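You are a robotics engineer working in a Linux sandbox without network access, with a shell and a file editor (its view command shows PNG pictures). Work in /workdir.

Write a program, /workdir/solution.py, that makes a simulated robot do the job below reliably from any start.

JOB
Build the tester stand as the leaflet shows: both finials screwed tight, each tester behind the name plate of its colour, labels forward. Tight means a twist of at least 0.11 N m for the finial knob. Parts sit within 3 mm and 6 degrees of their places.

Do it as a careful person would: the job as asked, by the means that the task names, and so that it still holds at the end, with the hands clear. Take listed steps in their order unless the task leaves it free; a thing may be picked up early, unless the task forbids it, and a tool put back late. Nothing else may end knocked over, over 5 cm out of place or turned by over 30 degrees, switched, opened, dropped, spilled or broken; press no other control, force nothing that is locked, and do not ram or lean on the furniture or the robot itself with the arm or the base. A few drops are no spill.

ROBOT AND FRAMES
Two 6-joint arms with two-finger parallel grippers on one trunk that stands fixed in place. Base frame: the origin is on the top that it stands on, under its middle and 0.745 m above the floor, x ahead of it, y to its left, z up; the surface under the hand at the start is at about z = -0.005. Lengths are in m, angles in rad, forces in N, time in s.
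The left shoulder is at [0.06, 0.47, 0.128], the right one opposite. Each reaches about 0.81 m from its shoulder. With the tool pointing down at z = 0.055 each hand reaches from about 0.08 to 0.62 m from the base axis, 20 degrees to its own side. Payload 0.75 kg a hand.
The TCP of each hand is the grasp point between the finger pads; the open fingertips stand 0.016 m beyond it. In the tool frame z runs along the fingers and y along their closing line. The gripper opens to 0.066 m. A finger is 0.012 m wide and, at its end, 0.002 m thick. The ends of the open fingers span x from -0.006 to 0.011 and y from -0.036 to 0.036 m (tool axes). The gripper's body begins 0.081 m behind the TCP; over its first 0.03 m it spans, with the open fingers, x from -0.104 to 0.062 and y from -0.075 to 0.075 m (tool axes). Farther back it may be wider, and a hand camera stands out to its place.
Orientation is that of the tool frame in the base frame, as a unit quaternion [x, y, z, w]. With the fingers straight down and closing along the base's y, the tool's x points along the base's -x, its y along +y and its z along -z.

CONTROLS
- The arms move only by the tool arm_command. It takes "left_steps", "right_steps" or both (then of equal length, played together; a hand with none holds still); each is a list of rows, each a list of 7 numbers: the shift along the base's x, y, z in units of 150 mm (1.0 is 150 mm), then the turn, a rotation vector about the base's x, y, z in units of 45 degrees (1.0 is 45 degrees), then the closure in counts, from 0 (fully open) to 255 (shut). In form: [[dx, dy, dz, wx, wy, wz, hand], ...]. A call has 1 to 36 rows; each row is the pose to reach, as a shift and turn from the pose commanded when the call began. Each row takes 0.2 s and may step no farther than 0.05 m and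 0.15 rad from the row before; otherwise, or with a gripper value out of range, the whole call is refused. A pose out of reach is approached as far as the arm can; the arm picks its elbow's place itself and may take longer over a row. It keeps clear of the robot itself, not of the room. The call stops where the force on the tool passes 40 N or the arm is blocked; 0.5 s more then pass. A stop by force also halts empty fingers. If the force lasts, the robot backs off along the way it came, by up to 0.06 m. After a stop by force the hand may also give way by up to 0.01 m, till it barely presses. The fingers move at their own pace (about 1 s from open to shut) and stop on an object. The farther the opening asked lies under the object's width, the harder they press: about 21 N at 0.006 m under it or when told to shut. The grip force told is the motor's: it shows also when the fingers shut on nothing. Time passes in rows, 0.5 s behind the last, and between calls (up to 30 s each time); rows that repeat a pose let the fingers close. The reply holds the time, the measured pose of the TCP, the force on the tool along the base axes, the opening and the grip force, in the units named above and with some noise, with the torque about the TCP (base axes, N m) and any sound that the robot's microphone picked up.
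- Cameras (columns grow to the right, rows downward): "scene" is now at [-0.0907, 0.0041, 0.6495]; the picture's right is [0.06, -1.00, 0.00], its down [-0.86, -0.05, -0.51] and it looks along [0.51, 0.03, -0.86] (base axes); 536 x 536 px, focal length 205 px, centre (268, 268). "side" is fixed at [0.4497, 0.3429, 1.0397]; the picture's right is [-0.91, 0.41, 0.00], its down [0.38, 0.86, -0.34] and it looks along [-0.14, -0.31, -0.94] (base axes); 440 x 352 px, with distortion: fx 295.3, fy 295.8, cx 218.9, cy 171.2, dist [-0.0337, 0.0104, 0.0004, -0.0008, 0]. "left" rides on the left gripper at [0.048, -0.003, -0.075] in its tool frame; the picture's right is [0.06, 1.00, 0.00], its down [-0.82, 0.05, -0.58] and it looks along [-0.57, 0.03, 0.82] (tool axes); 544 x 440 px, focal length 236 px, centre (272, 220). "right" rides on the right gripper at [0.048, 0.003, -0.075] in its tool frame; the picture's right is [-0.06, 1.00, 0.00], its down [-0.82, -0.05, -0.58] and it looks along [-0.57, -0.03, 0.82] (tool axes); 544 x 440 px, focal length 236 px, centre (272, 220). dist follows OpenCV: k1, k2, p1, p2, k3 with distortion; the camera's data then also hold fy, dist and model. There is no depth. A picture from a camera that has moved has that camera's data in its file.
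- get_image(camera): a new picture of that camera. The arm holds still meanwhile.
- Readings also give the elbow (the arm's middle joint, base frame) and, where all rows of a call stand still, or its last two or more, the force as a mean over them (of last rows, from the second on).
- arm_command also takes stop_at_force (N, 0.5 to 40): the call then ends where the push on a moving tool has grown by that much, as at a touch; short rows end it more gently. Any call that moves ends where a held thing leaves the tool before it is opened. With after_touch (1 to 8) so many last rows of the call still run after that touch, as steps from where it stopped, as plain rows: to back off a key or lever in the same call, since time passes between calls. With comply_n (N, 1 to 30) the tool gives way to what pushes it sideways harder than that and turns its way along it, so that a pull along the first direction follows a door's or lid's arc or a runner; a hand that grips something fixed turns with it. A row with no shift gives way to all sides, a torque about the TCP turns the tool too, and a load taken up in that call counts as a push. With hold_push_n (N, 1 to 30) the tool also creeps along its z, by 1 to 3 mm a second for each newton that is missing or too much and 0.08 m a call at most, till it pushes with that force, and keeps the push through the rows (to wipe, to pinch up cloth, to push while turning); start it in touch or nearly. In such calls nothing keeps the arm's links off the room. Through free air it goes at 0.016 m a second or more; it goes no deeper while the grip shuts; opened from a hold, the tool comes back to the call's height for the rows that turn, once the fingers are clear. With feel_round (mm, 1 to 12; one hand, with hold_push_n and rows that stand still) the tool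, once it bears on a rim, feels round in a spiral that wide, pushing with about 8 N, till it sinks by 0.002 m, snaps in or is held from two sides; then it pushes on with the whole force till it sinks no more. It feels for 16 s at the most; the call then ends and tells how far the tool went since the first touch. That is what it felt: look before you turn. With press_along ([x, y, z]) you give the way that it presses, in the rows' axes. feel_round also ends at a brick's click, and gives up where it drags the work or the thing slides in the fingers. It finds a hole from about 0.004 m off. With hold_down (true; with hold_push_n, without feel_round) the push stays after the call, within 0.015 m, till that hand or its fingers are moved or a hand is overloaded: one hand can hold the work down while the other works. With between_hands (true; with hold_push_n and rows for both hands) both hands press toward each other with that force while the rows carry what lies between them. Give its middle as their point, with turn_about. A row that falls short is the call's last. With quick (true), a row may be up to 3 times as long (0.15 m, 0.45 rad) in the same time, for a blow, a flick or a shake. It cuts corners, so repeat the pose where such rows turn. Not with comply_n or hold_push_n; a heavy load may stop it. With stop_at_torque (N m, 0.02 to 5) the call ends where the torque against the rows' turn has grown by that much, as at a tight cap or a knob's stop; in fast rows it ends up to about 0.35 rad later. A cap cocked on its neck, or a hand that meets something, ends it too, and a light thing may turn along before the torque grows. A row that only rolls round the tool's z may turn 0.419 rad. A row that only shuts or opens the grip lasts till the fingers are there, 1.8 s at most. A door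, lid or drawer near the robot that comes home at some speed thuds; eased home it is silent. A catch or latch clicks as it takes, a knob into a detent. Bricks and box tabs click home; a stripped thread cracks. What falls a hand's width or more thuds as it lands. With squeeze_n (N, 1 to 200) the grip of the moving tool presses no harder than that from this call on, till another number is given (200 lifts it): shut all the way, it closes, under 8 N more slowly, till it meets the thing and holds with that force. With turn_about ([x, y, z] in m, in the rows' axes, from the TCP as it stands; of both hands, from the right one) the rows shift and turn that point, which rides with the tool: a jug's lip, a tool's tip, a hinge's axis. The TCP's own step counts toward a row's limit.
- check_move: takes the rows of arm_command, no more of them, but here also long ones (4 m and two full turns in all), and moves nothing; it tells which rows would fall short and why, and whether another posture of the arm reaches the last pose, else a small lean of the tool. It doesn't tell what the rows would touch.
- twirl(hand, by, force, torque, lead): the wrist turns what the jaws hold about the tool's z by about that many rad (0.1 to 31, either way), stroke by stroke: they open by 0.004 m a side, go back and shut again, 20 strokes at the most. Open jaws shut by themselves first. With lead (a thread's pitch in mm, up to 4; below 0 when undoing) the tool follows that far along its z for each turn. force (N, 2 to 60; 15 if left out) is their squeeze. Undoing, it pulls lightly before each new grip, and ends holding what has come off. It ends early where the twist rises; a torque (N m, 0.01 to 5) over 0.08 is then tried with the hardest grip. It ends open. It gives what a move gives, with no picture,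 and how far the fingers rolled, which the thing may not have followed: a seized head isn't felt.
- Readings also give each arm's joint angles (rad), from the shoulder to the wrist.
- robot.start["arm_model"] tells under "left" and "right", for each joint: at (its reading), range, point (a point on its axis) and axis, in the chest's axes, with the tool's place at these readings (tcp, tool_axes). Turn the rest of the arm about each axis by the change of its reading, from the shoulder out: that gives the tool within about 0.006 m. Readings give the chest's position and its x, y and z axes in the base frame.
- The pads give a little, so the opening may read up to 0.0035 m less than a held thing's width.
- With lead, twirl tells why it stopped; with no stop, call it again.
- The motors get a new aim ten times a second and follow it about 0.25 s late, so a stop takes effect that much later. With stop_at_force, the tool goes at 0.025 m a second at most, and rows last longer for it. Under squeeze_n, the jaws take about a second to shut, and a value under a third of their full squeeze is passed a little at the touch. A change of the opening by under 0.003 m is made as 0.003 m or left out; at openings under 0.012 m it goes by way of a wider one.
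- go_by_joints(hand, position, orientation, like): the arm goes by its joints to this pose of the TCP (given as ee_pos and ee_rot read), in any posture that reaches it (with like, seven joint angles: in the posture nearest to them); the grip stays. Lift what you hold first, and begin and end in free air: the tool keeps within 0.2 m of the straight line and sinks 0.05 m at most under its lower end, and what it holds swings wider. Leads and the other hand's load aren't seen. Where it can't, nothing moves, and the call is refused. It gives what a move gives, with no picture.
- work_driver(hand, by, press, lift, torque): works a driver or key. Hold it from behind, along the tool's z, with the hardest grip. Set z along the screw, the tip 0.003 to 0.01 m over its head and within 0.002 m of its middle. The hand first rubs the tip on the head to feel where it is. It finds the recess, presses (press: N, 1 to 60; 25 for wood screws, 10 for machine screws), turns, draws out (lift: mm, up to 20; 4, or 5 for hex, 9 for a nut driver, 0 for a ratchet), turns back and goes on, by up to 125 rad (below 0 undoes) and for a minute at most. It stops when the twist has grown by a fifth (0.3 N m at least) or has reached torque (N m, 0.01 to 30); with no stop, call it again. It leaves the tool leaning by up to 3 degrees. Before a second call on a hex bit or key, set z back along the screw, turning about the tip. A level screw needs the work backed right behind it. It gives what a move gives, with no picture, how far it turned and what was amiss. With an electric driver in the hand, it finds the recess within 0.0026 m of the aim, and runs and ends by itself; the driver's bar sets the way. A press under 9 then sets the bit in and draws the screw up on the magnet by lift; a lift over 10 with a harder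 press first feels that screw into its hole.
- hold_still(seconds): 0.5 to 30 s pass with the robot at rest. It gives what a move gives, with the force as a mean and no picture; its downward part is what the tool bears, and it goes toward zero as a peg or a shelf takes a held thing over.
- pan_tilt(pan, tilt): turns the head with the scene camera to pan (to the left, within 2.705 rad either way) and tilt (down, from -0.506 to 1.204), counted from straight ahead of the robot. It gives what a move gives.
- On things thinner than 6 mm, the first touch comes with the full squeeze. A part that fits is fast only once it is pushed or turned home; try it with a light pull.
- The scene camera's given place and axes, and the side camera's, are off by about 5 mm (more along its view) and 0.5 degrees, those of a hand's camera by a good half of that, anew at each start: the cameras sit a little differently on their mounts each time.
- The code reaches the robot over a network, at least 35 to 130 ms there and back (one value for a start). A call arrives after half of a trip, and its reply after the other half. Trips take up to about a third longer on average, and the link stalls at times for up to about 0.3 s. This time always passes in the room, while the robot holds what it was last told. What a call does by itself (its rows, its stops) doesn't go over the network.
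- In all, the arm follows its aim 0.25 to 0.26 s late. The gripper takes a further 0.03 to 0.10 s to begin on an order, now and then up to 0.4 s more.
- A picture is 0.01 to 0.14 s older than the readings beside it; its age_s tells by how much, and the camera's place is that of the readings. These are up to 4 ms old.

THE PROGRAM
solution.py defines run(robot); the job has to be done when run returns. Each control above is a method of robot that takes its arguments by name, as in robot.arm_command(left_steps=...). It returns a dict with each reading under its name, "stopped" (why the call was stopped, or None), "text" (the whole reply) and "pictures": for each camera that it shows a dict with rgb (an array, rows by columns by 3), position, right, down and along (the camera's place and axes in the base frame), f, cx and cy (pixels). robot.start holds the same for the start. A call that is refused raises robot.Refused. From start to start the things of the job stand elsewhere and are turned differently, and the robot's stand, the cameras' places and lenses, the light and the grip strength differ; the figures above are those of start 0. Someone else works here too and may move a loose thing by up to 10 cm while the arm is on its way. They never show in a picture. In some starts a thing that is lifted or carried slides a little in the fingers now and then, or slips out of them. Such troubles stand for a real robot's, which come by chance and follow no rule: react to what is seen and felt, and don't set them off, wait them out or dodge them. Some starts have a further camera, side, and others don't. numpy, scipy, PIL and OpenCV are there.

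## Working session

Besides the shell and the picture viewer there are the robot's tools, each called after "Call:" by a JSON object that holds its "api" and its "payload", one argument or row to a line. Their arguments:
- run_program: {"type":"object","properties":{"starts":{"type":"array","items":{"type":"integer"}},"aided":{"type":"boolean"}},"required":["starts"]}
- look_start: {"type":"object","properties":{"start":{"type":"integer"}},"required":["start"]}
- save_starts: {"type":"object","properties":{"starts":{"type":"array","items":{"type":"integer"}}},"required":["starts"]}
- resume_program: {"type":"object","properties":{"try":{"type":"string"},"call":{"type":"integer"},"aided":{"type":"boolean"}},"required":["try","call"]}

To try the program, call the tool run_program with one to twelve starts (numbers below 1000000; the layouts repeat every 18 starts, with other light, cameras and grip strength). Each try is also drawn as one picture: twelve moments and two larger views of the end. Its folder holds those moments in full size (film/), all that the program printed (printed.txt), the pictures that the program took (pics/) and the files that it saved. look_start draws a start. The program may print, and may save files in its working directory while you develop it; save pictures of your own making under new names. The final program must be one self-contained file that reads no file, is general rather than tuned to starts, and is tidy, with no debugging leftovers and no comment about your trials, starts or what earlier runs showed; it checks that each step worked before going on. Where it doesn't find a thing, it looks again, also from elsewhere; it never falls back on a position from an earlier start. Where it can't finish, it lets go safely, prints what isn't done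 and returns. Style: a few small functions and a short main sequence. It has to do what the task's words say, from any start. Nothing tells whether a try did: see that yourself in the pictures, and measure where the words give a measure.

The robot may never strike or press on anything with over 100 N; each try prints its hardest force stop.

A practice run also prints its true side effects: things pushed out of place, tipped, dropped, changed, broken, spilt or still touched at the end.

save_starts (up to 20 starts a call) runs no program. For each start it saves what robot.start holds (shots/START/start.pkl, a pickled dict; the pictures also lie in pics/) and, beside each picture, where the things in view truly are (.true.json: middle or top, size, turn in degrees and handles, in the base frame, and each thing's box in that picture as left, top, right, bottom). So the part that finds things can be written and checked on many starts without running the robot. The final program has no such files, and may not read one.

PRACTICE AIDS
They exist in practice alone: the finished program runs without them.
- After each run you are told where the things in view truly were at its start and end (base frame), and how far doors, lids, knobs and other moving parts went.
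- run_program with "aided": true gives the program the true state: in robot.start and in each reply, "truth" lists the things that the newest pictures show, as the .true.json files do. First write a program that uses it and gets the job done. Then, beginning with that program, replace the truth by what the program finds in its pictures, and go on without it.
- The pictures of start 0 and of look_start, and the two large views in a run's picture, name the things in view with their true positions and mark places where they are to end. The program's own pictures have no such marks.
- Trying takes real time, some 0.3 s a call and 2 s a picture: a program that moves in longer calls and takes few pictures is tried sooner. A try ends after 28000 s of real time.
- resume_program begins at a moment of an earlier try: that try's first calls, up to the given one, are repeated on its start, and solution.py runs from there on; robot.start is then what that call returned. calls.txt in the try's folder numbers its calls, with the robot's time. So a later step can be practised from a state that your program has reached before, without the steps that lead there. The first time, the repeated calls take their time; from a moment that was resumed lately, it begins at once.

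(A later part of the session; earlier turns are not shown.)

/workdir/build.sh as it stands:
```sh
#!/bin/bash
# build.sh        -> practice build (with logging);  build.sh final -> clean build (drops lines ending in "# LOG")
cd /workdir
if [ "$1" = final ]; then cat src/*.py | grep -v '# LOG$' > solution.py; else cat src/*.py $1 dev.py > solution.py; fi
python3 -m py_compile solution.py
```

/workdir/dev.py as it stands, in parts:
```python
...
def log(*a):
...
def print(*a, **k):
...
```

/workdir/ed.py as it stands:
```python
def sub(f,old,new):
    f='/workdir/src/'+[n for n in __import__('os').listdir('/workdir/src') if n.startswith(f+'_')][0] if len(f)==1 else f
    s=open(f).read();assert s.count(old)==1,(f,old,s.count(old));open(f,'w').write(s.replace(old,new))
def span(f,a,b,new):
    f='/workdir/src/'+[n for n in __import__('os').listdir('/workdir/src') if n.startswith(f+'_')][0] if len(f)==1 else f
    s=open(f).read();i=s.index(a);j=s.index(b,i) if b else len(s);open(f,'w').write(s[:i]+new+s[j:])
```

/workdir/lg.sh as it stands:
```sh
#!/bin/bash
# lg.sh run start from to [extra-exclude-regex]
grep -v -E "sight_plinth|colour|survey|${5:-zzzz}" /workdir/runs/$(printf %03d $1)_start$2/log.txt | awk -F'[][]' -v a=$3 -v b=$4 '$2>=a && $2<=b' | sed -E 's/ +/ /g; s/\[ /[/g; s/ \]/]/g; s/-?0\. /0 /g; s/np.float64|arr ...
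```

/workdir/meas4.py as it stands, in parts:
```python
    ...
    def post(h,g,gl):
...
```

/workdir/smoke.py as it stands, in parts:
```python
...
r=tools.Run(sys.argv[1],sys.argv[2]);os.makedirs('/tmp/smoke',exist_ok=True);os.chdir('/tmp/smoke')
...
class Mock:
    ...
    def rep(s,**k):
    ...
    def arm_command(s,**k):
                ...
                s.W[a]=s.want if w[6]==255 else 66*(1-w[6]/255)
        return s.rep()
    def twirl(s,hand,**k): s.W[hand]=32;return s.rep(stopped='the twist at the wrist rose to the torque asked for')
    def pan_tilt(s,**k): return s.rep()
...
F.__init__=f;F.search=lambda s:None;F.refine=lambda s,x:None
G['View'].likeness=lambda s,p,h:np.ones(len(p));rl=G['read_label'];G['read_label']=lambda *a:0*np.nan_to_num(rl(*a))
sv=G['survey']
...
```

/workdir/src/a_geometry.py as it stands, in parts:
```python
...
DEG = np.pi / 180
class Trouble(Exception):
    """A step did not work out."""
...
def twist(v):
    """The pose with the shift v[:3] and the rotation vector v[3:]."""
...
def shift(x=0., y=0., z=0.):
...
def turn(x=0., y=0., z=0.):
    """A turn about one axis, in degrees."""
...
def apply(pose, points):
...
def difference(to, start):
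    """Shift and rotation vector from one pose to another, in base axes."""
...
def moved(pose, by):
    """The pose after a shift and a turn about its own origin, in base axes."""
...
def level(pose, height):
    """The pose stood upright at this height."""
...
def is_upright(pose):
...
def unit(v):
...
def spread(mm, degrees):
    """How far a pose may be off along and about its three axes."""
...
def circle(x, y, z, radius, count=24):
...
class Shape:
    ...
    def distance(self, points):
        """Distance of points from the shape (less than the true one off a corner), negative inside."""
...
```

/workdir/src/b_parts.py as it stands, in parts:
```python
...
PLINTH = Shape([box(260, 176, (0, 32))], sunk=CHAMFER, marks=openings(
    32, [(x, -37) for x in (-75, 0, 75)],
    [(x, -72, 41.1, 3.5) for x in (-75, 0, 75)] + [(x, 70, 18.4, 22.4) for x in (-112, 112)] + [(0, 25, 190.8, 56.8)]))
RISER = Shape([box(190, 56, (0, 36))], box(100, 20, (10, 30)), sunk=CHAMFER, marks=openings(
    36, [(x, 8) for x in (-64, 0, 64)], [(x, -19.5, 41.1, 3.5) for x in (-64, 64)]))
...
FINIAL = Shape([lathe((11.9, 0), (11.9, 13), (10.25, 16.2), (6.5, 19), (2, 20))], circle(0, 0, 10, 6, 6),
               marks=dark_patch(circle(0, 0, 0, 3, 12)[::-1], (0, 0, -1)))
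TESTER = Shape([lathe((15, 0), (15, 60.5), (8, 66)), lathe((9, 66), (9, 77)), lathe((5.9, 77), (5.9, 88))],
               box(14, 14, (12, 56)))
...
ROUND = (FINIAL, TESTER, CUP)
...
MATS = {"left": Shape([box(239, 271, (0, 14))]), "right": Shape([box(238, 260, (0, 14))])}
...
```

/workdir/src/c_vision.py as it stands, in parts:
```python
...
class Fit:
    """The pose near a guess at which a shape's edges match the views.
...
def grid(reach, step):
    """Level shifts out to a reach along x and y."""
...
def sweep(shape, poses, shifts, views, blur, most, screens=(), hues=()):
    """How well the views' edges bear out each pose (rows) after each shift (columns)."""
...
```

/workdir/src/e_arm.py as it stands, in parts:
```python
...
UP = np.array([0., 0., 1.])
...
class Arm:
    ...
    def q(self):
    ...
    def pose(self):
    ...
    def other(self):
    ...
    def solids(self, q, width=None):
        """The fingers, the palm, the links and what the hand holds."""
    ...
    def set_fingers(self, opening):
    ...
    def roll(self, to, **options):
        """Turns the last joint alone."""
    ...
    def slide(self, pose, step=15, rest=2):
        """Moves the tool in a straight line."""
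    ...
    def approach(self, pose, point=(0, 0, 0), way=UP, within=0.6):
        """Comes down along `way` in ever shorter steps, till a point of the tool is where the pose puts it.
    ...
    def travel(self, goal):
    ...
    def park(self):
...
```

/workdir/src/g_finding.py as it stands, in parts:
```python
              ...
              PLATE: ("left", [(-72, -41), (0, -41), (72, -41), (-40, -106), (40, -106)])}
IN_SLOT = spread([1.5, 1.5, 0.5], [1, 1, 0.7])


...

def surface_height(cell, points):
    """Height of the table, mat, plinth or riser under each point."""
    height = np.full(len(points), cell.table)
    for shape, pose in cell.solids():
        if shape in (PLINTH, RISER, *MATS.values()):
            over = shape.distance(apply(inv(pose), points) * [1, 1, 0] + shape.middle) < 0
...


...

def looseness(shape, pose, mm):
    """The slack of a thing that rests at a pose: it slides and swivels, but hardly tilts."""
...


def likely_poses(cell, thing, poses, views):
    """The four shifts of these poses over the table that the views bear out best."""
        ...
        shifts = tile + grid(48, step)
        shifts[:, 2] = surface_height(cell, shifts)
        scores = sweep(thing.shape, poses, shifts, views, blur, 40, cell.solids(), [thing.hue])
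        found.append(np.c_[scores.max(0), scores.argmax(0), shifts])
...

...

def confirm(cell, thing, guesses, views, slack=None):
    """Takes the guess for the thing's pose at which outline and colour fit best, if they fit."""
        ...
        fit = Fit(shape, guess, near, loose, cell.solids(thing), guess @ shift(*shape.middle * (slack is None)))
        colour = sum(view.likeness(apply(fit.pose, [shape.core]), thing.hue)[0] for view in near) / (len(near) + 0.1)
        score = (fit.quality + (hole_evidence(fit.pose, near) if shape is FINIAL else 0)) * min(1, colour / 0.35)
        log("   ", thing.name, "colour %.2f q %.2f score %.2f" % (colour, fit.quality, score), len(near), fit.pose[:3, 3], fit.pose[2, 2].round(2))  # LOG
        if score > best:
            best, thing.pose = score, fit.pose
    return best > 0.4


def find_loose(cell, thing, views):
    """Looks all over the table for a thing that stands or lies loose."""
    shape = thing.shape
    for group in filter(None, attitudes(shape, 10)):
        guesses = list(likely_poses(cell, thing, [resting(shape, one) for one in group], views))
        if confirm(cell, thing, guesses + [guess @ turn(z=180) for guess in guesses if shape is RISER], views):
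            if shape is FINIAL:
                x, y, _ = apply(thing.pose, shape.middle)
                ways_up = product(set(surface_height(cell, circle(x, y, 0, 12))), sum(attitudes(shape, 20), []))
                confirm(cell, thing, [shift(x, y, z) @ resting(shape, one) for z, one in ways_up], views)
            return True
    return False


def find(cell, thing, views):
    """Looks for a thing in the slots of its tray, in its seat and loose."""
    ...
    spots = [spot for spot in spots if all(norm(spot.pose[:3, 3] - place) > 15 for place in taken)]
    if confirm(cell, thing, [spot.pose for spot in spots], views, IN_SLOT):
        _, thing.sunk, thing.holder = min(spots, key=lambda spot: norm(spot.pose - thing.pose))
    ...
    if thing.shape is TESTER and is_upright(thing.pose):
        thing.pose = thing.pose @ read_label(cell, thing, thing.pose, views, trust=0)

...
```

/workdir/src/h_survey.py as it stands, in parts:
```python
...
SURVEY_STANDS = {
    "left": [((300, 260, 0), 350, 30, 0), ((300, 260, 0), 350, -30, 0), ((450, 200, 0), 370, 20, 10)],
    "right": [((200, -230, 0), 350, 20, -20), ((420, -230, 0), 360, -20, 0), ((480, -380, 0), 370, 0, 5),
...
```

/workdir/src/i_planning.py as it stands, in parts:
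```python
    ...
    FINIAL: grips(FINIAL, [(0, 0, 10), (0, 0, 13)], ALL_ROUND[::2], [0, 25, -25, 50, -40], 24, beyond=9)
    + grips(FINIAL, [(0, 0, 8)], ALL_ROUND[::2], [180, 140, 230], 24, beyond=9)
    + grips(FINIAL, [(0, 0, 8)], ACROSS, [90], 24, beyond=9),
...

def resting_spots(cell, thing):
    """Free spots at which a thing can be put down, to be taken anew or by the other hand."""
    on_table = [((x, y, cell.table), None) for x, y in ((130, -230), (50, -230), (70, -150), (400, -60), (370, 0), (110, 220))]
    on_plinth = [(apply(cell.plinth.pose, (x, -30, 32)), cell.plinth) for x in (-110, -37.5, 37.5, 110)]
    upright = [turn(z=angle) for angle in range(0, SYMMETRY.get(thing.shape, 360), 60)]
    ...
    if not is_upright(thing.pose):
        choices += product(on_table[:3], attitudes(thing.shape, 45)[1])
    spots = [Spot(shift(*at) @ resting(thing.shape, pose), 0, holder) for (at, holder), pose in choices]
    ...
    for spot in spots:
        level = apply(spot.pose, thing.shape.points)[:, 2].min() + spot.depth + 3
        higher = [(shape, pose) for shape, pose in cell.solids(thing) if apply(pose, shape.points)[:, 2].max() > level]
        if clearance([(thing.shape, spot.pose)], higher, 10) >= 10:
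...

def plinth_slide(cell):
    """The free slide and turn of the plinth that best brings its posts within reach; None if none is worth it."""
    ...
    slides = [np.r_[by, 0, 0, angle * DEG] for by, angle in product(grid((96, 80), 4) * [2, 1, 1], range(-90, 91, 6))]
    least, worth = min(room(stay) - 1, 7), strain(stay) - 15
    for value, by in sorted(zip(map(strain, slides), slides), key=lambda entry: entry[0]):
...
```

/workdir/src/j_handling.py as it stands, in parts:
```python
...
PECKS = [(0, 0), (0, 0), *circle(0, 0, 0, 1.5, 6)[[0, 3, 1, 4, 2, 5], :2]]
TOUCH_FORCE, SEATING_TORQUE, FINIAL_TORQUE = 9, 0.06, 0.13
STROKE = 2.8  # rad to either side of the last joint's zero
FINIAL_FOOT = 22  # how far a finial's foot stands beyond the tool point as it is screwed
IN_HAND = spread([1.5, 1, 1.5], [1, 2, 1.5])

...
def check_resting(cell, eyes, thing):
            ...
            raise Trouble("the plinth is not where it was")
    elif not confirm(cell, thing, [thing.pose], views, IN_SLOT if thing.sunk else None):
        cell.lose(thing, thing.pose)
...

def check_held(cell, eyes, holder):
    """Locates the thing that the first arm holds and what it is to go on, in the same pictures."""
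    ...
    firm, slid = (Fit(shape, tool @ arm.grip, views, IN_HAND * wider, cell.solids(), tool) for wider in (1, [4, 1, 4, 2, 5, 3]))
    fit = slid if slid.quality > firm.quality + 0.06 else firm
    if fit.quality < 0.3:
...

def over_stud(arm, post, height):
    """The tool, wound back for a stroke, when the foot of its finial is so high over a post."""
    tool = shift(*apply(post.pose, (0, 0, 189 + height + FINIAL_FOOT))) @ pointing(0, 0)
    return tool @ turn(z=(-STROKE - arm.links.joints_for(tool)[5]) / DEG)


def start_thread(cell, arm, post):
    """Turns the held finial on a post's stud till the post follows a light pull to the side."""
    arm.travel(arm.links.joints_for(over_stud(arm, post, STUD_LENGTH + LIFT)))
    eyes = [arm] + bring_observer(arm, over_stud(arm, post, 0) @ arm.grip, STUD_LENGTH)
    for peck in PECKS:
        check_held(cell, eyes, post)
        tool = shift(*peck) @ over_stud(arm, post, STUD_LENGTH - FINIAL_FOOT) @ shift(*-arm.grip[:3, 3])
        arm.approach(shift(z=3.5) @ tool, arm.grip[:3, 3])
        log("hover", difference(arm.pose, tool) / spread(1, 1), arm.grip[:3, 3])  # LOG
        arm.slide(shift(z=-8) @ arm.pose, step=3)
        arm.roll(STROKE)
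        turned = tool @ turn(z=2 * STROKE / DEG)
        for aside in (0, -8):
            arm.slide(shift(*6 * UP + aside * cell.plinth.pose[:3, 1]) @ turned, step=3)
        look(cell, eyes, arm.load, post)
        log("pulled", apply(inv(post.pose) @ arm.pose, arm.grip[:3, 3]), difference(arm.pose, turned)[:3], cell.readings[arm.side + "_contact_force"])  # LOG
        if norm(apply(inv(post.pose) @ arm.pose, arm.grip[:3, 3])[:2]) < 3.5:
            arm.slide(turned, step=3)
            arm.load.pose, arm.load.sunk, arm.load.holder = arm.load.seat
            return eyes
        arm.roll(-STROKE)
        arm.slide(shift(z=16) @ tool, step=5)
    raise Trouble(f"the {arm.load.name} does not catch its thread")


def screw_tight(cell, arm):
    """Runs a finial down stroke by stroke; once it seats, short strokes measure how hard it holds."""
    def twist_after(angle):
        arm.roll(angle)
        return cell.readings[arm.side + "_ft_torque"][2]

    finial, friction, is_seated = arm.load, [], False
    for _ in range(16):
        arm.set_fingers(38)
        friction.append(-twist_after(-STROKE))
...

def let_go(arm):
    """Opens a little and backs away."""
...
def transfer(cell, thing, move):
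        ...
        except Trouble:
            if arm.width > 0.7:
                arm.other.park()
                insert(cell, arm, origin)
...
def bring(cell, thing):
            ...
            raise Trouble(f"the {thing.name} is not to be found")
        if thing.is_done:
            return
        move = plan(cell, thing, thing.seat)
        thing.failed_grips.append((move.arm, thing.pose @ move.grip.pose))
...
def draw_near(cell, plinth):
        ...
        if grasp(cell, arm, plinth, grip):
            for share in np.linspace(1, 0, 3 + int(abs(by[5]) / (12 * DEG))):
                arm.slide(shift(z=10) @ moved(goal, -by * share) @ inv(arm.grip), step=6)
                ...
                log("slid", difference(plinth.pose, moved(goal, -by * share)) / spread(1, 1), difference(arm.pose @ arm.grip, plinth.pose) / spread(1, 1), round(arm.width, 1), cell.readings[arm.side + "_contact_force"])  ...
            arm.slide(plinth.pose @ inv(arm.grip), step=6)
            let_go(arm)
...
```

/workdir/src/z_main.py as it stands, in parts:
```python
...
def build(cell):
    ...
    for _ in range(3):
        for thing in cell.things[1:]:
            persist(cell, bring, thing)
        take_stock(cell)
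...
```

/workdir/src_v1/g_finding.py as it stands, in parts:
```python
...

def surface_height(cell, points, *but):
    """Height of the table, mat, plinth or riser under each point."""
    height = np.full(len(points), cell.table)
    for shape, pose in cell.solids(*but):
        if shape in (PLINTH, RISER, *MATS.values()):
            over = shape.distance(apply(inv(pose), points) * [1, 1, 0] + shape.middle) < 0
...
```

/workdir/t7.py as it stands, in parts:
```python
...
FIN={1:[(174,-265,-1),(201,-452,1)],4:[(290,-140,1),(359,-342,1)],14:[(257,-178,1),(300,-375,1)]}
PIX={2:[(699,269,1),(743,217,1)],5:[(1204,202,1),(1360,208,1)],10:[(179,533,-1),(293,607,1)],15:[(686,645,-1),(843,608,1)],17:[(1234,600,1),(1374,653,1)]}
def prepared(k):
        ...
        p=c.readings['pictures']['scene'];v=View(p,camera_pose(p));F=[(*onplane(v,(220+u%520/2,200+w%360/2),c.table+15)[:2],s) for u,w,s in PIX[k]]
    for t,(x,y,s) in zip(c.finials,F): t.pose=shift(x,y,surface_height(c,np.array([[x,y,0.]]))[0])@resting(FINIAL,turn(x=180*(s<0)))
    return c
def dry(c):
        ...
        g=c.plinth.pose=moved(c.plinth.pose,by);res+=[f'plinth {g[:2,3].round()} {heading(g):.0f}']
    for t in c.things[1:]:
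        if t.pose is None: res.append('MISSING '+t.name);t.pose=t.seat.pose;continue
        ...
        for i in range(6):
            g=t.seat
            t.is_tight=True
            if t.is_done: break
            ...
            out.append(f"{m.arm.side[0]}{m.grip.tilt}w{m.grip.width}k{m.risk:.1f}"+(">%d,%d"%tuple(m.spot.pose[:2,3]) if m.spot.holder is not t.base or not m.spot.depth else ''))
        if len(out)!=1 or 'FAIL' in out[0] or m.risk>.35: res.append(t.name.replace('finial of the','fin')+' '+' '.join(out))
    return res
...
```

```bash
cd /workdir && for k in 1 3 5; do echo == $k; W=130 ./lg.sh 18 $k 500 1700 "fit |STOCK|sink|HELD|SEEN|hover|at grip|gripped|label|twirl|finial" | grep -E "plan|move|down" | awk '/ plan /{printf "\n%s", $0; next} / move /{sub(/\[[0-9]+\] move/,""); printf " >%s", $0; next} {printf " | %s %s", $(NF-8), $(NF-6)}' | cut -c1-200; done
```

```text
== 1

[531] plan left post 28 54 0.05 > right ((0, 0, 150), 15, 22, 0) 0.03 0.05 [220.25 31.27 -4.09] 1.0 | 0.9 1.0
[566] plan right post 27 36 0.05 > right ((0, 0, 150), 15, 22, 0) 0.03 0.05 [213.17 -192.19 -5.07] 1.0 | 0.7 0.8
[608] plan header card 38 32 0.1 > left ((0, 0, 62), 30, 3, 0) 0.05 0.1 [216.94 -79.99 111.99] 1.0 | 0.7 0.1 > right ((0, 0, 10), -25, 24, 0) 2.46 2.85 [115.93 -114.96 21.66] 1.0 > right ((0, 0, 13), 
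[855] plan purple plate 10 3 inf > left ((0, 0, 22), 0, 40, 270) 0.1 0.98 [74.92 -76.05 11.78] 1.0 | 1.2 9.5 | 3.0 2.7
[904] plan purple plate 9 3 inf > right ((0, 0, 22), 15, 40, 270) 0.11 0.55 [71.7 -151.32 11.81] 1.0 | 0.4 0.4
[940] plan purple plate 13 3 0.19 > right ((0, 0, 22), -15, 40, 270) 0.09 0.19 [150.54 -142.27 40.78] 1.0 | 0.6 1.1
[979] plan blue plate 10 3 83.08 > left ((0, 0, 22), 0, 40, 270) 0.09 1.83 [74.86 -75.64 11.2] 1.0 | 2.3 8.3 | 0.7 -0.1
[1027] plan blue plate 11 3 inf > right ((0, 0, 22), 15, 40, 270) 0.1 1.58 [71.74 -151.48 11.94] 1.0 | 2.1 -0.0
[1064] plan blue plate 13 3 1.15 > right ((0, 0, 22), 30, 40, 90) 0.15 1.15 [154.72 -13.29 40.22] 1.0 | 1.8 2.4
[1103] plan green plate 11 13 inf > left ((0, 0, 22), 15, 40, 270) 0.08 0.54 [75.43 -75.7 11.21] 1.0 | 0.8 -0.4
[1134] plan green plate 11 13 0.2 > right ((0, 0, 22), 15, 40, 270) 0.1 0.2 [71.61 -151.31 12.16] 1.0 | 1.7 -0.4
[1170] plan pink plate 14 11 0.18 > left ((0, 0, 22), 15, 40, 270) 0.06 0.18 [74.85 -75.09 11.49] 1.0 | 1.8 9.0 | 0.8 0.2
[1223] plan amber plate 9 2 inf | plate its
[1256] plan amber plate 11 2 0.87 > left ((0, 0, 22), 30, 40, 270) 0.11 0.87 [77.11 -1.68 11.86] 1.0 | 1.3 0.2
[1287] plan blue tester 57 28 0.17 > right ((0, 0, 73), 30, 18, 60) 0.06 0.17 [180.96 -16.47 37.84] 1.0 | 0.7 -1.9
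[1322] plan blotter cup 9 9 0.06 > right ((0, 0, 42), 25, 30, 0) 0.03 0.06 [179.73 -79.42 36.95] 1.0 | 1.8 -1.0
[1361] plan purple tester 66 13 0.17 > right ((0, 0, 73), 30, 18, 120) 0.06 0.17 [178.13 -142.98 36.97] 1.0 | 2.8 -1.2
[1400] plan amber tester 62 77 0.1 > right ((0, 0, 73), 5, 18, 45) 0.05 0.1 [111.39 -2.06 7.67] 1.0
[1405] plan amber tester 57 77 0.12 > right ((0, 0, 73), 5, 18, 135) 0.05 0.12 [111.39 -2.06 7.67] 1.0
[1407] plan amber tester 60 77 0.1 > right ((0, 0, 73), 5, 18, 45) 0.05 0.1 [111.39 -2.06 7.67] 1.0
[1409] plan amber tester 65 77 0.1 > right ((0, 0, 73), 5, 18, 45) 0.05 0.1 [111.39 -2.06 7.67] 1.0
[1411] plan amber tester 60 77 0.1 > right ((0, 0, 73), 5, 18, 45) 0.05 0.1 [111.39 -2.06 7.67] 1.0
[1413] plan amber tester 58 77 0.12 > right ((0, 0, 73), 5, 18, 135) 0.05 0.12 [111.39 -2.06 7.67] 1.0
[1415] plan amber tester 60 77 0.1 > right ((0, 0, 73), 5, 18, 45) 0.05 0.1 [111.39 -2.06 7.67] 1.0
[1417] plan amber tester 59 77 0.12 > right ((0, 0, 73), 5, 18, 135) 0.05 0.12 [111.39 -2.06 7.67] 1.0
[1452] plan amber tester 61 76 0.11 > right ((0, 0, 73), 5, 18, 45) 0.05 0.11 [112.19 -2.43 7.65] 1.0
[1454] plan amber tester 65 76 0.11 > right ((0, 0, 73), 5, 18, 45) 0.05 0.11 [112.19 -2.43 7.65] 1.0
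[1456] plan amber tester 62 76 0.11 > right ((0, 0, 73), 5, 18, 45) 0.05 0.11 [112.19 -2.43 7.65] 1.0
[1458] plan amber tester 59 76 0.12 > right ((0, 0, 73), 15, 18, 180) 0.04 0.12 [112.19 -2.43 7.65] 1.0
[1460] plan amber tester 58 76 0.11 > right ((0, 0, 73), 5, 18, 45) 0.05 0.11 [112.19 -2.43 7.65] 1.0
[1462] plan amber tester 59 76 0.12 > right ((0, 0, 73), 15, 18, 180) 0.04 0.12 [112.19 -2.43 7.65] 1.0
[1464] plan amber tester 58 76 0.11 > right ((0, 0, 73), 5, 18, 45) 0.05 0.11 [112.19 -2.43 7.65] 1.0
[1466] plan amber tester 58 76 0.12 > right ((0, 0, 73), 15, 18, 180) 0.04 0.12 [112.19 -2.43 7.65] 1.0
[1501] plan amber tester 58 78 0.11 > right ((0, 0, 73), 5, 18, 45) 0.05 0.11 [112.15 -2.38 7.55] 1.0 | 2.2 -2.0
[1535] plan pink tester 72 84 0.08 > right ((0, 0, 73), 15, 18, 150) 0.04 0.08 [110.11 -77.02 6.86] 1.0 | 2.5 -0.3
[1573] plan green tester 87 66 0.06 > right ((0, 0, 46), 25, 30, 120) 0.03 0.06 [108.15 -151.75 7.21] 1.0
[1577] plan green tester 86 66 0.06 > right ((0, 0, 46), 25, 30, 120) 0.03 0.06 [108.15 -151.75 7.21] 1.0 | 1.5 -1.4
== 3
 > right ((0, 0, 13), 0, 24, 0) 0.07 0.14 [220.52 -60.28 185.15] 1.0 > right ((0, 0, 13), 0, 24, 0) 0.06 0.13 [220.9 -60.41 186.01] 1.0 > right ((0, 0, 13), 0, 24, 0) 0.06 0.13 [221.52 -59.63 186.06] 
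[761] plan purple plate 14 6 0.19 > left ((0, 0, 22), -15, 40, 270) 0.07 0.19 [183.05 8.99 41.49] 1.0 | 2.9 7.9 | 2.4 -2.0
[811] plan blue plate 12 3 inf > left ((0, 0, 22), 15, 40, 270) 0.05 0.45 [172.97 168.09 12.05] 1.0 | 1.1 -0.6
[845] plan blue plate 12 3 0.18 > left ((0, 0, 22), -15, 40, 270) 0.08 0.18 [237.48 125.42 42.59] 1.0 | 4.4 -4.9 | 1.8 -2.4
[895] plan green plate 16 19 0.2 > left ((0, 0, 22), 0, 40, 90) 0.07 0.2 [108.7 32.6 12.75] 1.0 | 0.9 1.4
[929] plan pink plate 18 21 0.13 > left ((0, 0, 22), 15, 40, 270) 0.04 0.13 [141.27 100.09 12.4] 1.0 | 0.7 -0.5
[963] plan amber plate 16 17 0.13 > left ((0, 0, 22), -15, 40, 270) 0.05 0.13 [172.89 168.91 13.17] 1.0 | 0.6 0.9
[996] plan blue tester 55 20 inf > right ((0, 0, 46), 10, 30, 120) 0.03 0.33 [70 -150 -10.5] 1.0 | 1.1 1.1
[1024] plan blue tester 84 20 0.16 > left ((0, 0, 73), 30, 18, 60) 0.06 0.16 [263.69 114.3 38.32] 1.0
[1029] plan blue tester 77 20 0.12 > left ((0, 0, 73), 30, 18, 120) 0.06 0.12 [263.69 114.3 38.32] 1.0 | 0.9 -2.7
[1063] plan blotter cup 9 11 0.08 > right ((0, 0, 42), 40, 30, 0) 0.03 0.08 [236.45 55.99 38.39] 1.0 | 1.7 -2.9
[1150] plan purple tester 66 11 0.12 > right ((0, 0, 46), 40, 30, 120) 0.03 0.12 [208.29 -1.3 36.71] 1.0 | 1.7 -1.9
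[1187] plan amber tester 82 75 0.13 > right ((0, 0, 73), 30, 18, 165) 0.06 0.13 [203.8 153.39 7.37] 1.0 | 2.1 12.7 | 1.4 -1.6
[1235] plan pink tester 76 87 0.08 > right ((0, 0, 73), 15, 18, 150) 0.04 0.08 [172.61 86. 6.44] 1.0 | 4.5 15.9 | 0.8 -0.6
[1285] plan green tester 68 96 0.08 > right ((0, 0, 46), 10, 30, 120) 0.03 0.08 [140.54 17.75 6.83] 1.0 | 0.7 -0.6
== 5
 > right ((0, 0, 13), 0, 24, 0) 0.04 0.1 [243.82 -123.52 193.04] 1.0
[607] plan purple plate 12 6 0.21 > left ((0, 0, 22), -15, 40, 270) 0.08 0.21 [178.9 -75.92 48.89] 1.0 | 2.7 0.9
[640] plan blue plate 12 5 inf > left ((0, 0, 22), 15, 40, 270) 0.07 0.52 [100.33 -87.32 18.75] 1.0 | 0.7 0.4
[674] plan blue plate 16 5 0.15 > right ((0, 0, 22), -15, 40, 270) 0.07 0.15 [177.1 51.54 47.6] 1.0 | 1.5 1.3
[709] plan green plate 8 16 0.21 > left ((0, 0, 22), 0, 40, 270) 0.09 0.21 [100.22 -87.34 19.96] 1.0 | 0.7 0.6
[743] plan pink plate 15 9 0.21 > left ((0, 0, 22), 30, 40, 270) 0.11 0.21 [99.86 -12.54 18.51] 1.0 | 0.7 0.2
[776] plan amber plate 9 16 0.2 > left ((0, 0, 22), 0, 40, 90) 0.12 0.2 [99.58 62.41 18.93] 1.0 | 0.6 2.6
[809] plan blue tester 59 27 0.12 > right ((0, 0, 73), 30, 18, 120) 0.06 0.12 [206.59 51.82 43.03] 1.0 | 1.0 -0.7
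[843] plan blue tester 26 26 0.12 > left ((0, 0, 73), 30, 18, 120) 0.06 0.12 [206.38 53.42 43.08] 1.0 | 2.6 -1.7
[880] plan blotter cup 4 10 0.36 > right ((0, 0, 42), 70, 30, 0) 0.25 0.36 [206.23 -10.48 42.91] 1.0 | 1.5 14.4 | 1.5 4.4
[935] plan purple tester 67 15 0.11 > right ((0, 0, 46), 40, 30, 120) 0.03 0.11 [207.36 -74.41 42.74] 1.0 | 1.6 -1.1
[969] plan amber tester 70 99 0.07 > right ((0, 0, 46), 25, 30, 120) 0.03 0.07 [134.68 63.82 16.61] 1.0
[973] plan amber tester 79 99 0.07 > right ((0, 0, 46), 25, 30, 120) 0.03 0.07 [134.68 63.82 16.61] 1.0 | 0.8 -1.2
[1008] plan pink tester 78 100 0.07 > right ((0, 0, 46), 10, 30, 120) 0.03 0.07 [135.41 -11.44 15.87] 1.0 | 0.4 -1.1
[1046] plan green tester 88 83 0.05 > right ((0, 0, 46), 25, 30, 120) 0.03 0.05 [135.76 -86.54 15.94] 1.0
[1050] plan green tester 87 83 0.05 > right ((0, 0, 46), 25, 30, 120) 0.03 0.05 [135.76 -86.54 15.94] 1.0 | 1.2 -1.5
```

```bash
cd /workdir && cat > /tmp/e.py <<'EOF'
import sys;sys.path.insert(0,'/workdir')
from ed import *
# --- finding
sub('g','''IN_SLOT = spread([1.5, 1.5, 0.5], [1, 1, 0.7])
''','''LEAST_SCORE, SURE_SCORE = 0.33, 0.45
''')
span('g','def looseness','def likely_poses','''def looseness(shape, pose, is_sunk):
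    """The slack of a thing in a slot, or of one that slides and swivels but hardly tilts."""
    if is_sunk:
        return spread([2.5, 2.5, 4], 0) if shape is FINIAL else spread([1.5, 1.5, 0.5], [1, 1, 0.7])
    up = abs(pose[2, :3])
    return spread(2.5 - 1.5 * up, (1 + 3 * up) * [1, 1, shape not in ROUND])


''')
span('g','def confirm','        colour = sum','''def confirm(cell, thing, guesses, views, is_sunk=False, least=LEAST_SCORE):
    """Takes the guess for the thing's pose at which outline and colour fit best. Gives its score, or 0."""
    best, shape = 0, thing.shape
    for guess in guesses:
        near, pivot = showing(cell, thing, guess, views), guess if is_sunk else guess @ shift(*shape.middle)
        fit = Fit(shape, guess, near, looseness(shape, guess, is_sunk), cell.solids(thing), pivot)
''')
sub('g','''        if score > best:
            best, thing.pose = score, fit.pose
    return best > 0.4''','''        if score > max(best, least):
            best, thing.pose = score, fit.pose
    return best''')
span('g','def find_loose','def find(','''def find_loose(cell, thing, views):
    """Looks all over the table for a thing that stands or lies loose."""
    shape, score = thing.shape, LEAST_SCORE
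    for group in attitudes(shape, 10):
        if group and score < SURE_SCORE:
            guesses = list(likely_poses(cell, thing, [resting(shape, one) for one in group], views))
            guesses += [guess @ turn(z=180) for guess in guesses if shape is RISER]
            score = confirm(cell, thing, guesses, views, least=score) or score
    if shape is FINIAL and thing.pose is not None:
        x, y, _ = apply(thing.pose, shape.middle)
        ways_up = product(set(surface_height(cell, circle(x, y, 0, 12), thing)), sum(attitudes(shape, 20), []))
        confirm(cell, thing, [shift(x, y, z) @ resting(shape, one) for z, one in ways_up], views)


''')
sub('g','def surface_height(cell, points):','def surface_height(cell, points, *but):')
sub('g','in cell.solids():\n        if shape in (PLINTH','in cell.solids(*but):\n        if shape in (PLINTH')
sub('g','surface_height(cell, shifts)\n        scores = sweep(thing.shape, poses, shifts, views, blur, 40, cell.solids(), [thing.hue])','surface_height(cell, shifts, thing)\n        scores = sweep(thing.shape, poses, shifts, views, blur, 40, cell.solids(thing), [thing.hue])')
span('g','    if confirm(cell, thing, [spot.pose','        thing.pose = thing.pose @ read','''    if confirm(cell, thing, [spot.pose for spot in spots], views, is_sunk=True):
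        _, thing.sunk, thing.holder = min(spots, key=lambda spot: norm(spot.pose - thing.pose))
    else:
        find_loose(cell, thing, views)
    if thing.shape is TESTER and thing.pose is not None and is_upright(thing.pose):
''')
sub('h','views, IN_SLOT if thing.sunk else None)','views, thing.sunk)')
sub('j','views, IN_SLOT if thing.sunk else None)','views, thing.sunk)')
sub('h','((450, 200, 0), 370, 20, 10)],','((450, 200, 0), 370, 20, 10),\n             ((300, 360, 0), 300, 25, 15)],')
# --- planning
sub('i','[180, 140, 230]','[180, 140, 230, 160, 205]')
sub('i','strain(stay) - 15','0.8 * strain(stay) - 12')
sub('i','''        level = apply(spot.pose, thing.shape.points)[:, 2].min() + spot.depth + 3''','''        floor = apply(spot.pose, thing.shape.points)[:, 2].min() + spot.depth + 3''')
sub('i','.max() > level]','.max() > floor]')
sub('i','def plinth_slide','''def waiting_spot(cell, finial):
    """Where a finial has to stand for a hand to take it once the posts are up; None if it can stay."""
    def later_risk(spot):
        return min([move.risk + screwing[key].risk for key, move in ways(cell, finial, spot, screwing).items()] + [99])

    scenery = cell.scenery
    cell.scenery = scenery + [(part.shape, part.seat.pose) for part in (cell.riser, *cell.posts, cell.header)]
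    screwing = ways(cell, finial, Spot(finial.base.seat.pose @ shift(z=189), STUD_LENGTH, finial.base))
    best = min((spot for spot in resting_spots(cell, finial) if is_upright(spot.pose)), key=later_risk)
    gain = later_risk(finial.spot) - later_risk(best)
    cell.scenery = scenery
    return best if gain > 2 * RELAY_RISK else None


def plinth_slide''')
# --- handling
sub('j','TOUCH_FORCE, SEATING_TORQUE, FINIAL_TORQUE = 9, 0.06, 0.13','TOUCH_FORCE, SEATING_TORQUE, FINIAL_TORQUE = 9, 0.06, 0.2')
sub('j','IN_HAND = spread([1.5, 1, 1.5], [1, 2, 1.5])','IN_HAND = spread([1.5, 0.8, 1.5], [0.8, 2, 0.5])')
span('j','def check_held','    fit = slid if','''def squared(grip, shape):
    """A held thing's pose in the tool, set flat against the pads."""
    across = unit(grip[1, :3] * [1, 1, 0]) if shape in ROUND else grip[1, :3].round()
    grip = twist([0, 0, 0, *np.cross(grip[:3, :3] @ across, [0, 1, 0])]) @ grip
    return shift(y=-grip[1, 3] * (abs(grip[1, 3]) < 10)) @ grip


def check_held(cell, eyes, holder):
    """Locates the thing that the first arm holds and what it is to go on, in the same pictures."""
    arm, shape = eyes[0], eyes[0].load.shape
    views, tool = look(cell, eyes, arm.load, holder), arm.pose
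    slack = IN_HAND * np.repeat([1, 0.01 if shape is FINIAL else 1], 3)
    firm, slid = (Fit(shape, tool @ squared(arm.grip, shape), views, slack * wider, cell.solids(), tool)
                  for wider in (1, [4, 1, 4, 2, 5, 3]))
''')
span('j','def over_stud','def let_go','''def over_stud(arm, post, height):
    """The tool, wound back for a stroke, when the foot of its finial is so high over a post at this pose."""
    tool = shift(*apply(post, (0, 0, 189 + height + FINIAL_FOOT))) @ pointing(0, 0)
    return tool @ turn(z=(-STROKE - arm.links.joints_for(tool)[5]) / DEG)


def start_thread(cell, arm, post):
    """Turns the held finial on a post's stud till the post follows a light pull to the side."""
    finial = arm.load
    arm.travel(arm.links.joints_for(over_stud(arm, post.pose, STUD_LENGTH + LIFT)))
    eyes = [arm] + bring_observer(arm, over_stud(arm, post.pose, 0) @ arm.grip, STUD_LENGTH)
    for peck in PECKS:
        check_held(cell, eyes, post)
        tool = shift(*peck) @ over_stud(arm, post.pose, STUD_LENGTH - FINIAL_FOOT) @ shift(*-arm.grip[:3, 3])
        arm.approach(shift(z=3.5) @ tool, arm.grip[:3, 3])
        log("hover", difference(arm.pose, tool) / spread(1, 1), arm.grip[:3, 3])  # LOG
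        finial.pose, finial.sunk, finial.holder = finial.seat
        arm.slide(shift(z=-8) @ arm.pose, step=3)
        arm.roll(STROKE)
        turned = tool @ turn(z=2 * STROKE / DEG)
        for aside in (0, -8):
            arm.slide(shift(*6 * UP + aside * cell.plinth.pose[:3, 1]) @ turned, step=3)
        look(cell, eyes, finial, post)
        log("pulled", apply(inv(post.pose) @ arm.pose, arm.grip[:3, 3]), difference(arm.pose, turned)[:3], cell.readings[arm.side + "_contact_force"])  # LOG
        if norm(apply(inv(post.pose) @ arm.pose, arm.grip[:3, 3])[:2]) < 3:
            arm.slide(turned, step=3)
            return eyes
        arm.roll(-STROKE)
        arm.slide(shift(z=16) @ tool, step=5)
        finial.sunk, finial.holder = 0, None
    raise Trouble(f"the {finial.name} does not catch its thread")


def screw_tight(cell, arm):
    """Runs a finial down stroke by stroke, till it withstands the short turns that begin a stroke."""
    def twist_after(angle):
        arm.roll(angle - STROKE)
        log("   twist", angle, cell.readings[arm.side + "_ft_torque"][2])  # LOG
        return cell.readings[arm.side + "_ft_torque"][2]

    finial, friction = arm.load, []
    for _ in range(14):
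        arm.set_fingers(42)
        friction.append(abs(twist_after(0)))
        arm.slide(over_stud(arm, finial.holder.seat.pose, 10))
        arm.approach(over_stud(arm, finial.holder.seat.pose, 0), within=1.2)
        arm.set_fingers(0)
        if arm.width < 15:
            raise Trouble(f"the {finial.name} has come off")
        if any(twist_after(angle) > np.mean(friction) + FINIAL_TORQUE for angle in (0.1, 0.15, 0.2, 0.26)):
            finial.is_tight = True
            return
        arm.roll(STROKE, stop_at_torque=SEATING_TORQUE)
        log("stroke", round(arm.q[5], 2), cell.readings[arm.side + "_ft_torque"][2], apply(inv(finial.pose), arm.pose[:3, 3]), round(arm.width, 1))  # LOG
    raise Trouble(f"the {finial.name} does not get tight")


''')
sub('j','''            if arm.width > 0.7:
                arm.other.park()''','''            if arm.width > 0.7 and not thing.sunk:
                arm.other.park()''')
sub('j','''        if thing.is_done:
            return
        move = plan(cell, thing, thing.seat)''','''        goal = waiting_spot(cell, thing) if thing.shape is FINIAL and not thing.base.is_done else thing.seat
        if thing.is_done or goal is None:
            return
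        move = plan(cell, thing, goal)''')
span('j','            for share in np.linspace(1, 0, 3','            arm.slide(plinth.pose @ inv(arm.grip)','''            lag, steps = np.zeros(6), 2 + int(max(abs(by) / spread(35, 12)))
            for share in [*np.linspace(1, 0, steps)[1:], 0]:
                wanted = moved(goal, -by * share)
                arm.slide(shift(z=3) @ moved(wanted, lag) @ inv(arm.grip), step=6)
                plinth.pose = level(arm.pose @ arm.grip, cell.table)
                if track(cell, plinth, [arm.photograph()], spread(4, [2, 2, 4])):
                    plinth.pose = level(plinth.pose, cell.table)
                    arm.grip = arm.grip @ inv(level(arm.pose @ arm.grip, cell.table)) @ plinth.pose
                lag = np.clip(lag + 0.7 * difference(wanted, plinth.pose), -spread(12, 4), spread(12, 4))
                log("slid", difference(plinth.pose, wanted) / spread(1, 1), difference(arm.pose @ arm.grip, plinth.pose)[2].round(1), round(arm.width, 1), cell.readings[arm.side + "_contact_force"])  # LOG
''')
sub('z','for thing in cell.things[1:]:\n            persist','for thing in [finial for finial in cell.finials if not finial.base.is_done] + cell.things[1:]:\n            persist')
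# --- dev tools
sub('/workdir/smoke.py',"        return s.rep()\n    def twirl(s,hand,**k): s.W[hand]=32;return s.rep(stopped='the twist at the wrist rose to the torque asked for')","""        s.n=getattr(s,'n',0)+('stop_at_torque' in k);r=s.rep()
        if s.n==3 and w[6]==255:
            r['left_ft_torque']=r['right_ft_torque']=[0,0,.4]
            if 'stop_at_torque' in k: r['stopped']='the torque grew';s.A=dict(s.A,**{a:s.P[a] for a in s.P if a+'_steps' in k})
        if w[6]==0: s.n=0
        return r""")
sub('/workdir/smoke.py',"lambda *a:0*np.nan_to_num(rl(*a))","lambda *a,**k:0*np.nan_to_num(rl(*a))+np.eye(4)")
sub('/workdir/t7.py',"for t in c.things[1:]:","for j,t in enumerate(c.finials+c.things[1:]):")
sub('/workdir/t7.py',"            g=t.seat\n","            g=t.seat if j>1 else waiting_spot(c,t)\n            if g is None: break\n")
sub('/workdir/t7.py',"if len(out)!=1 or 'FAIL' in out[0] or m.risk>.35:","if out and(j<2 or len(out)!=1 or 'FAIL' in out[0] or m.risk>.35):")
sub('/workdir/t7.py',"FIN={1:","FIN={0:[(379,-286,1),(172,-269,1)],3:[(244,-121,1),(258,-333,1)],5:[(296,-149,-1),(266,-408,1)],1:")
sub('/workdir/t7.py',"5:[(1204,202,1),(1360,208,1)],","")
EOF
python3 /tmp/e.py && ./build.sh && (OMP_NUM_THREADS=1 timeout 550 python3 t7.py 1 5 10 15 > o1.txt 2>&1 & OMP_NUM_THREADS=1 timeout 550 python3 t7.py 4 8 17 0 2 3 > o2.txt 2>&1; wait; cat o1.txt o2.txt)
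```

```text
1 plinth [152. -82.] -88 | fin left post FAIL(5,16) | fin right post r25w24k1.9>400,-60 | purple plate l0w40k0.7>80,-84 r15w40k0.4>82,-159 r-15w40k0.1 | blue plate l30w40k1.3 | green plate l0w40k0.4 r15w40k0.1 | amber plate l30w40k1.6 40s
5 plinth [169.  -4.] -94 | fin left post r140w24k1.0>60,-230 r-40w24k0.5>136,-39 l0w24k0.1>110,220 | purple plate l15w40k0.4>102,75 l-15w40k0.2 43s
10 plinth [140. -43.] -106 | plinth [212. -15.] -82 | fin left post r140w24k1.1>42,-222 r-40w24k0.5>177,17 | purple plate l15w40k0.7>130,49 r15w40k0.4>151,-99 r-15w40k0.1 | green plate l15w40k0.4 r15w40k0.1 48s
15 plinth [226.  41.] 124 | fin left post r230w24k0.7>42,-222 r-40w24k0.3>70,-150 | fin right post FAIL(0,8) | blotter cup r90w30k0.6>103,-116 r55w30k0.3>70,-150 l25w30k0.1 | purple tester r25w30k0.3>400,-60 l40w30k0.1 | green tester r30w18k0.4 94s
4 plinth [159.   4.] -78 | fin left post r-25w24k0.1>106,105 | fin right post FAIL(0,10) | blue plate l30w40k0.4 | pink plate l30w40k0.4 23s
8 plinth [220.  -8.] -87 | fin left post l-40w24k0.3>110,220 | blotter cup FAIL(0,11) 22s
17 plinth [218.  -7.] -87 | fin left post l-40w24k0.4>110,220 22s
0 fin right post r0w24k0.4>257,34 | blue plate l15w40k0.4>294,-8 r-15w40k0.1 | blotter cup r-115w30k0.4>3,-230 r55w30k0.1 42s
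2 plinth [214.   5.] -93 | fin left post l-25w24k0.2>110,220 22s
3 plinth [189.  73.] 119 | plinth [205.  49.] 119 | fin left post r0w24k0.1>70,-150 | fin right post r0w24k0.4>249,30 | blotter cup r25w30k0.3>70,-150 l25w30k0.1 | purple tester r25w30k0.3>372,-143 l40w30k0.1 89s
```

```bash
cd /workdir && cat > /tmp/e.py <<'EOF'
import sys;sys.path.insert(0,'/workdir')
from ed import *
span('i','def resting_spots','    on_plinth =','''def free_places(cell, thing):
    """The roomiest places on the table that suit the right hand, both hands, and the left hand."""
    places = grid((220, 440), 10) + (260, 0, cell.table)
    room = np.min([shape.distance(apply(inv(pose), places + 8 * UP)) for shape, pose in cell.solids(thing)], axis=0)
    left, right = (abs(norm((places - arm.links.shoulder)[:, :2], axis=1) - 310) for arm in cell.arms)
    for strain in [right] * 3 + [np.maximum(left, right)] * 2 + [left]:
        best = places[np.argmax(np.minimum(room, 70) + 3 * np.minimum(room, 30) - strain / 4)]
        room[norm(places - best, axis=1) < 60] = -99
        yield best


def resting_spots(cell, thing):
    """Free spots at which a thing can be put down, to be taken anew or by the other hand."""
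    on_table = [(place, None) for place in free_places(cell, thing)]
''')
sub('i','product(on_table[:3], attitudes','product(on_table, attitudes')
span('i','    scenery = cell.scenery\n','def plinth_slide','''    now = {part: part.pose for part in (cell.riser, *cell.posts, cell.header)}
    for part in now:
        part.pose = part.seat.pose
    screwing = ways(cell, finial, finial.seat)
    best = min((spot for spot in resting_spots(cell, finial) if is_upright(spot.pose)), key=later_risk)
    gain = later_risk(finial.spot) - later_risk(best)
    for part in now:
        part.pose = now[part]
    return best if gain > 4 * RELAY_RISK else None


''')
sub('/workdir/t7.py',"surface_height(c,np.array([[x,y,0.]]))[0])","surface_height(c,circle(x,y,0,8*(s>0))).max())")
EOF
python3 /tmp/e.py && ./build.sh && (OMP_NUM_THREADS=1 timeout 550 python3 t7.py 1 5 10 15 > o1.txt 2>&1 & OMP_NUM_THREADS=1 timeout 550 python3 t7.py 4 8 17 0 2 3 > o2.txt 2>&1; wait; cat o1.txt o2.txt); cat t8.py
```

```text
1 plinth [152. -82.] -88 | fin left post r140w24k0.7>67,152 l-40w24k0.3>60,160 | fin right post r25w24k1.9>310,-10 | purple plate l0w40k0.7>80,-84 r15w40k0.4>82,-159 r-15w40k0.1 | blue plate l30w40k1.3 | green plate l0w40k0.4 r15w40k0.1 | amber plate l30w40k1.6 51s
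5 plinth [169.  -4.] -94 | fin left post r140w24k0.7>30,-240 r-40w24k0.3>330,0 | purple plate l15w40k0.4>102,75 l-15w40k0.2 34s
10 plinth [140. -43.] -106 | plinth [212. -15.] -82 | fin left post r140w24k0.9>370,-9 l-40w24k0.3>90,170 | purple plate l15w40k0.7>130,49 r15w40k0.4>151,-99 r-15w40k0.1 | green plate l15w40k0.4 r15w40k0.1 43s
15 plinth [226.  41.] 124 | fin left post r230w24k0.7>52,-167 r-40w24k0.3>370,-440 | fin right post r-25w24k0.1>40,160 | blotter cup r-90w30k0.6>26,-126 r55w30k0.3>60,-160 l25w30k0.1 | purple tester r25w30k0.3>312,-33 l40w30k0.1 | green tester r30w18k0.4 116s
4 plinth [159.   4.] -78 | fin left post r-25w24k0.1>106,105 | blue plate l30w40k0.4 | pink plate l30w40k0.4 22s
8 plinth [220.  -8.] -87 | fin left post l-40w24k0.3>50,110 | blotter cup FAIL(0,11) 22s
17 plinth [218.  -7.] -87 | fin left post r-25w24k0.1>40,170 22s
0 fin right post r-25w24k0.1>268,106 | blue plate l15w40k0.4>294,-8 r-15w40k0.1 | blotter cup r-115w30k0.4>380,-47 l55w30k0.1 38s
2 plinth [214.   5.] -93 | fin left post r-25w24k0.1>40,170 23s
3 plinth [189.  73.] 119 | plinth [205.  49.] 119 | fin left post r0w24k0.1>90,-80 | fin right post r0w24k0.4>249,30 | blotter cup r25w30k0.3>60,-160 l25w30k0.1 | purple tester r25w30k0.3>372,-143 l40w30k0.1 94s
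# why no way: t8.py run start thingname [goal]
from t7 import *
def why(c,t,spot):
    from collections import Counter
    for arm in c.arms:
      for g in GRIPS[t.shape]:
        tool=spot.pose@g.pose
        if tool[2,2]>-.3 or abs(tool[2,1])>.2: continue
        st=[arm.links.joints_for(at,0) for at in (shift(z=8)@tool,backed_off(tool),shift(z=spot.depth+LIFT)@tool)]
        ok=[arm.links.allows(q,.03) for q in st]
        if st[0][2]<.3: continue
        o=c.solids(t);w=min(g.width+14,OPEN)
        worst=min((c.gap([s],[b],30),nm(s[0]),nm(b[0]),i) for i,(q,op) in enumerate(zip(st,(w,OPEN,g.width))) for s in arm.solids(q,op) for b in o)
        yield arm.side[0],g.kind,tool[:3,2].round(1),ok,st[1].round(2),round(c.gap(hand_solids(tool,w),o,20),1),round(worst[0],1),worst[1:]
def nm(sh):
    import tools
    return ([k for k,v in vars(tools).items() if v is sh]+['MAT'])[0]
if __name__=='__main__':
    r=Run(*sys.argv[1:3]);c=restored(r,*r.survey) if hasattr(r,'survey') else restored(r)
    for t in c.things:
        if sys.argv[3] in t.name: break
        g=t.seat if t.base else plinth_spot(c);t.pose=g.pose
    print(t.pose)
    for x in why(c,t,t.seat if len(sys.argv)>4 else Spot(t.pose,t.sunk,None)): print(*x)
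```

```bash
cd /workdir && python3 - <<'EOF'
from t8 import *
c=prepared(8)
for t in c.things[1:]:
    if t is c.cup: break
    t.pose=t.seat.pose
t=c.cup;print(t.pose, apply(inv(dict(c.scenery)[MATS['right']]),apply(t.pose,[(0,0,0),(0,0,94)])))
for x in why(c,t,t.spot): print(*x)
EOF
```

```text
[[   0.      1.      0.03  569.36]
 [  -0.      0.03   -1.   -183.03]
 [  -1.      0.      0.      6.  ]
 [   0.      0.      0.      1.  ]] [[-72.3  210.29  15.  ]
 [ 21.69 208.65  15.  ]]
r ((0, 0, 42), 25, 30, 0) [-0.   0.9 -0.4] [np.True_, np.True_, np.True_] [0.06 0.82 1.28 1.2  1.34 1.09] -40.0 -32.0 ('PALM', 'ARM_BASE', 0)
r ((0, 0, 42), 40, 30, 0) [-0.   0.8 -0.6] [np.True_, np.True_, np.True_] [0.13 0.74 1.24 0.94 1.24 1.3 ] -9.5 -10.8 ('PALM', 'LEAFLET', 1)
r ((0, 0, 42), 55, 30, 0) [-0.   0.6 -0.8] [np.True_, np.True_, np.True_] [0.21 0.71 1.16 0.64 1.22 1.53] -4.4 -1.3 ('PALM', 'LEAFLET', 0)
r ((0, 0, 42), 70, 30, 0) [-0.   0.3 -0.9] [np.True_, np.True_, np.True_] [0.31 0.73 1.03 0.35 1.29 1.76] -0.9 -1.0 ('FINGER', 'LEAFLET', 0)
r ((0, 0, 42), -20, 30, 0) [-0.   0.9 -0.3] [np.True_, np.True_, np.True_] [ 0.04  0.85  1.28  1.27  1.38 -2.1 ] -18.3 -12.5 ('PALM', 'LEAFLET', 2)
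r ((0, 0, 42), -35, 30, 0) [-0.   0.8 -0.6] [np.True_, np.True_, np.True_] [ 0.1   0.76  1.26  1.03  1.27 -1.92] -12.5 -12.5 ('PALM', 'LEAFLET', 0)
r ((0, 0, 42), -50, 30, 0) [-0.   0.6 -0.8] [np.True_, np.True_, np.True_] [ 0.18  0.72  1.2   0.74  1.22 -1.69] -5.4 -7.0 ('PALM', 'LEAFLET', 1)
r ((0, 0, 30), 90, 30, 0) [ 0. -0. -1.] [np.True_, np.True_, np.True_] [ 0.47  0.9   0.69 -0.    1.56  2.  ] -0.6 -0.9 ('FINGER', 'LEAFLET', 2)
r ((0, 0, 30), -90, 30, 0) [-0.  0. -1.] [np.True_, np.True_, np.True_] [ 0.47  0.9   0.69  0.    1.56 -1.14] -0.8 -0.9 ('FINGER', 'LEAFLET', 1)
```

```bash
cd /workdir && python3 - <<'EOF'
import cv2,glob,numpy as np
ims=[]
for k in range(18):
    f=glob.glob(f'shots/{k}/pics/*scene.png')[0];im=cv2.resize(cv2.imread(f)[170:350,120:450],None,fx=1.4,fy=1.4,interpolation=cv2.INTER_CUBIC);cv2.putText(im,str(k),(5,20),0,.7,(0,255,255),2);ims.append(im)
cv2.imwrite('v/all.png',np.vstack([np.hstack(ims[i:i+3]) for i in range(0,18,3)]))
EOF
```

```text
(no output)
```

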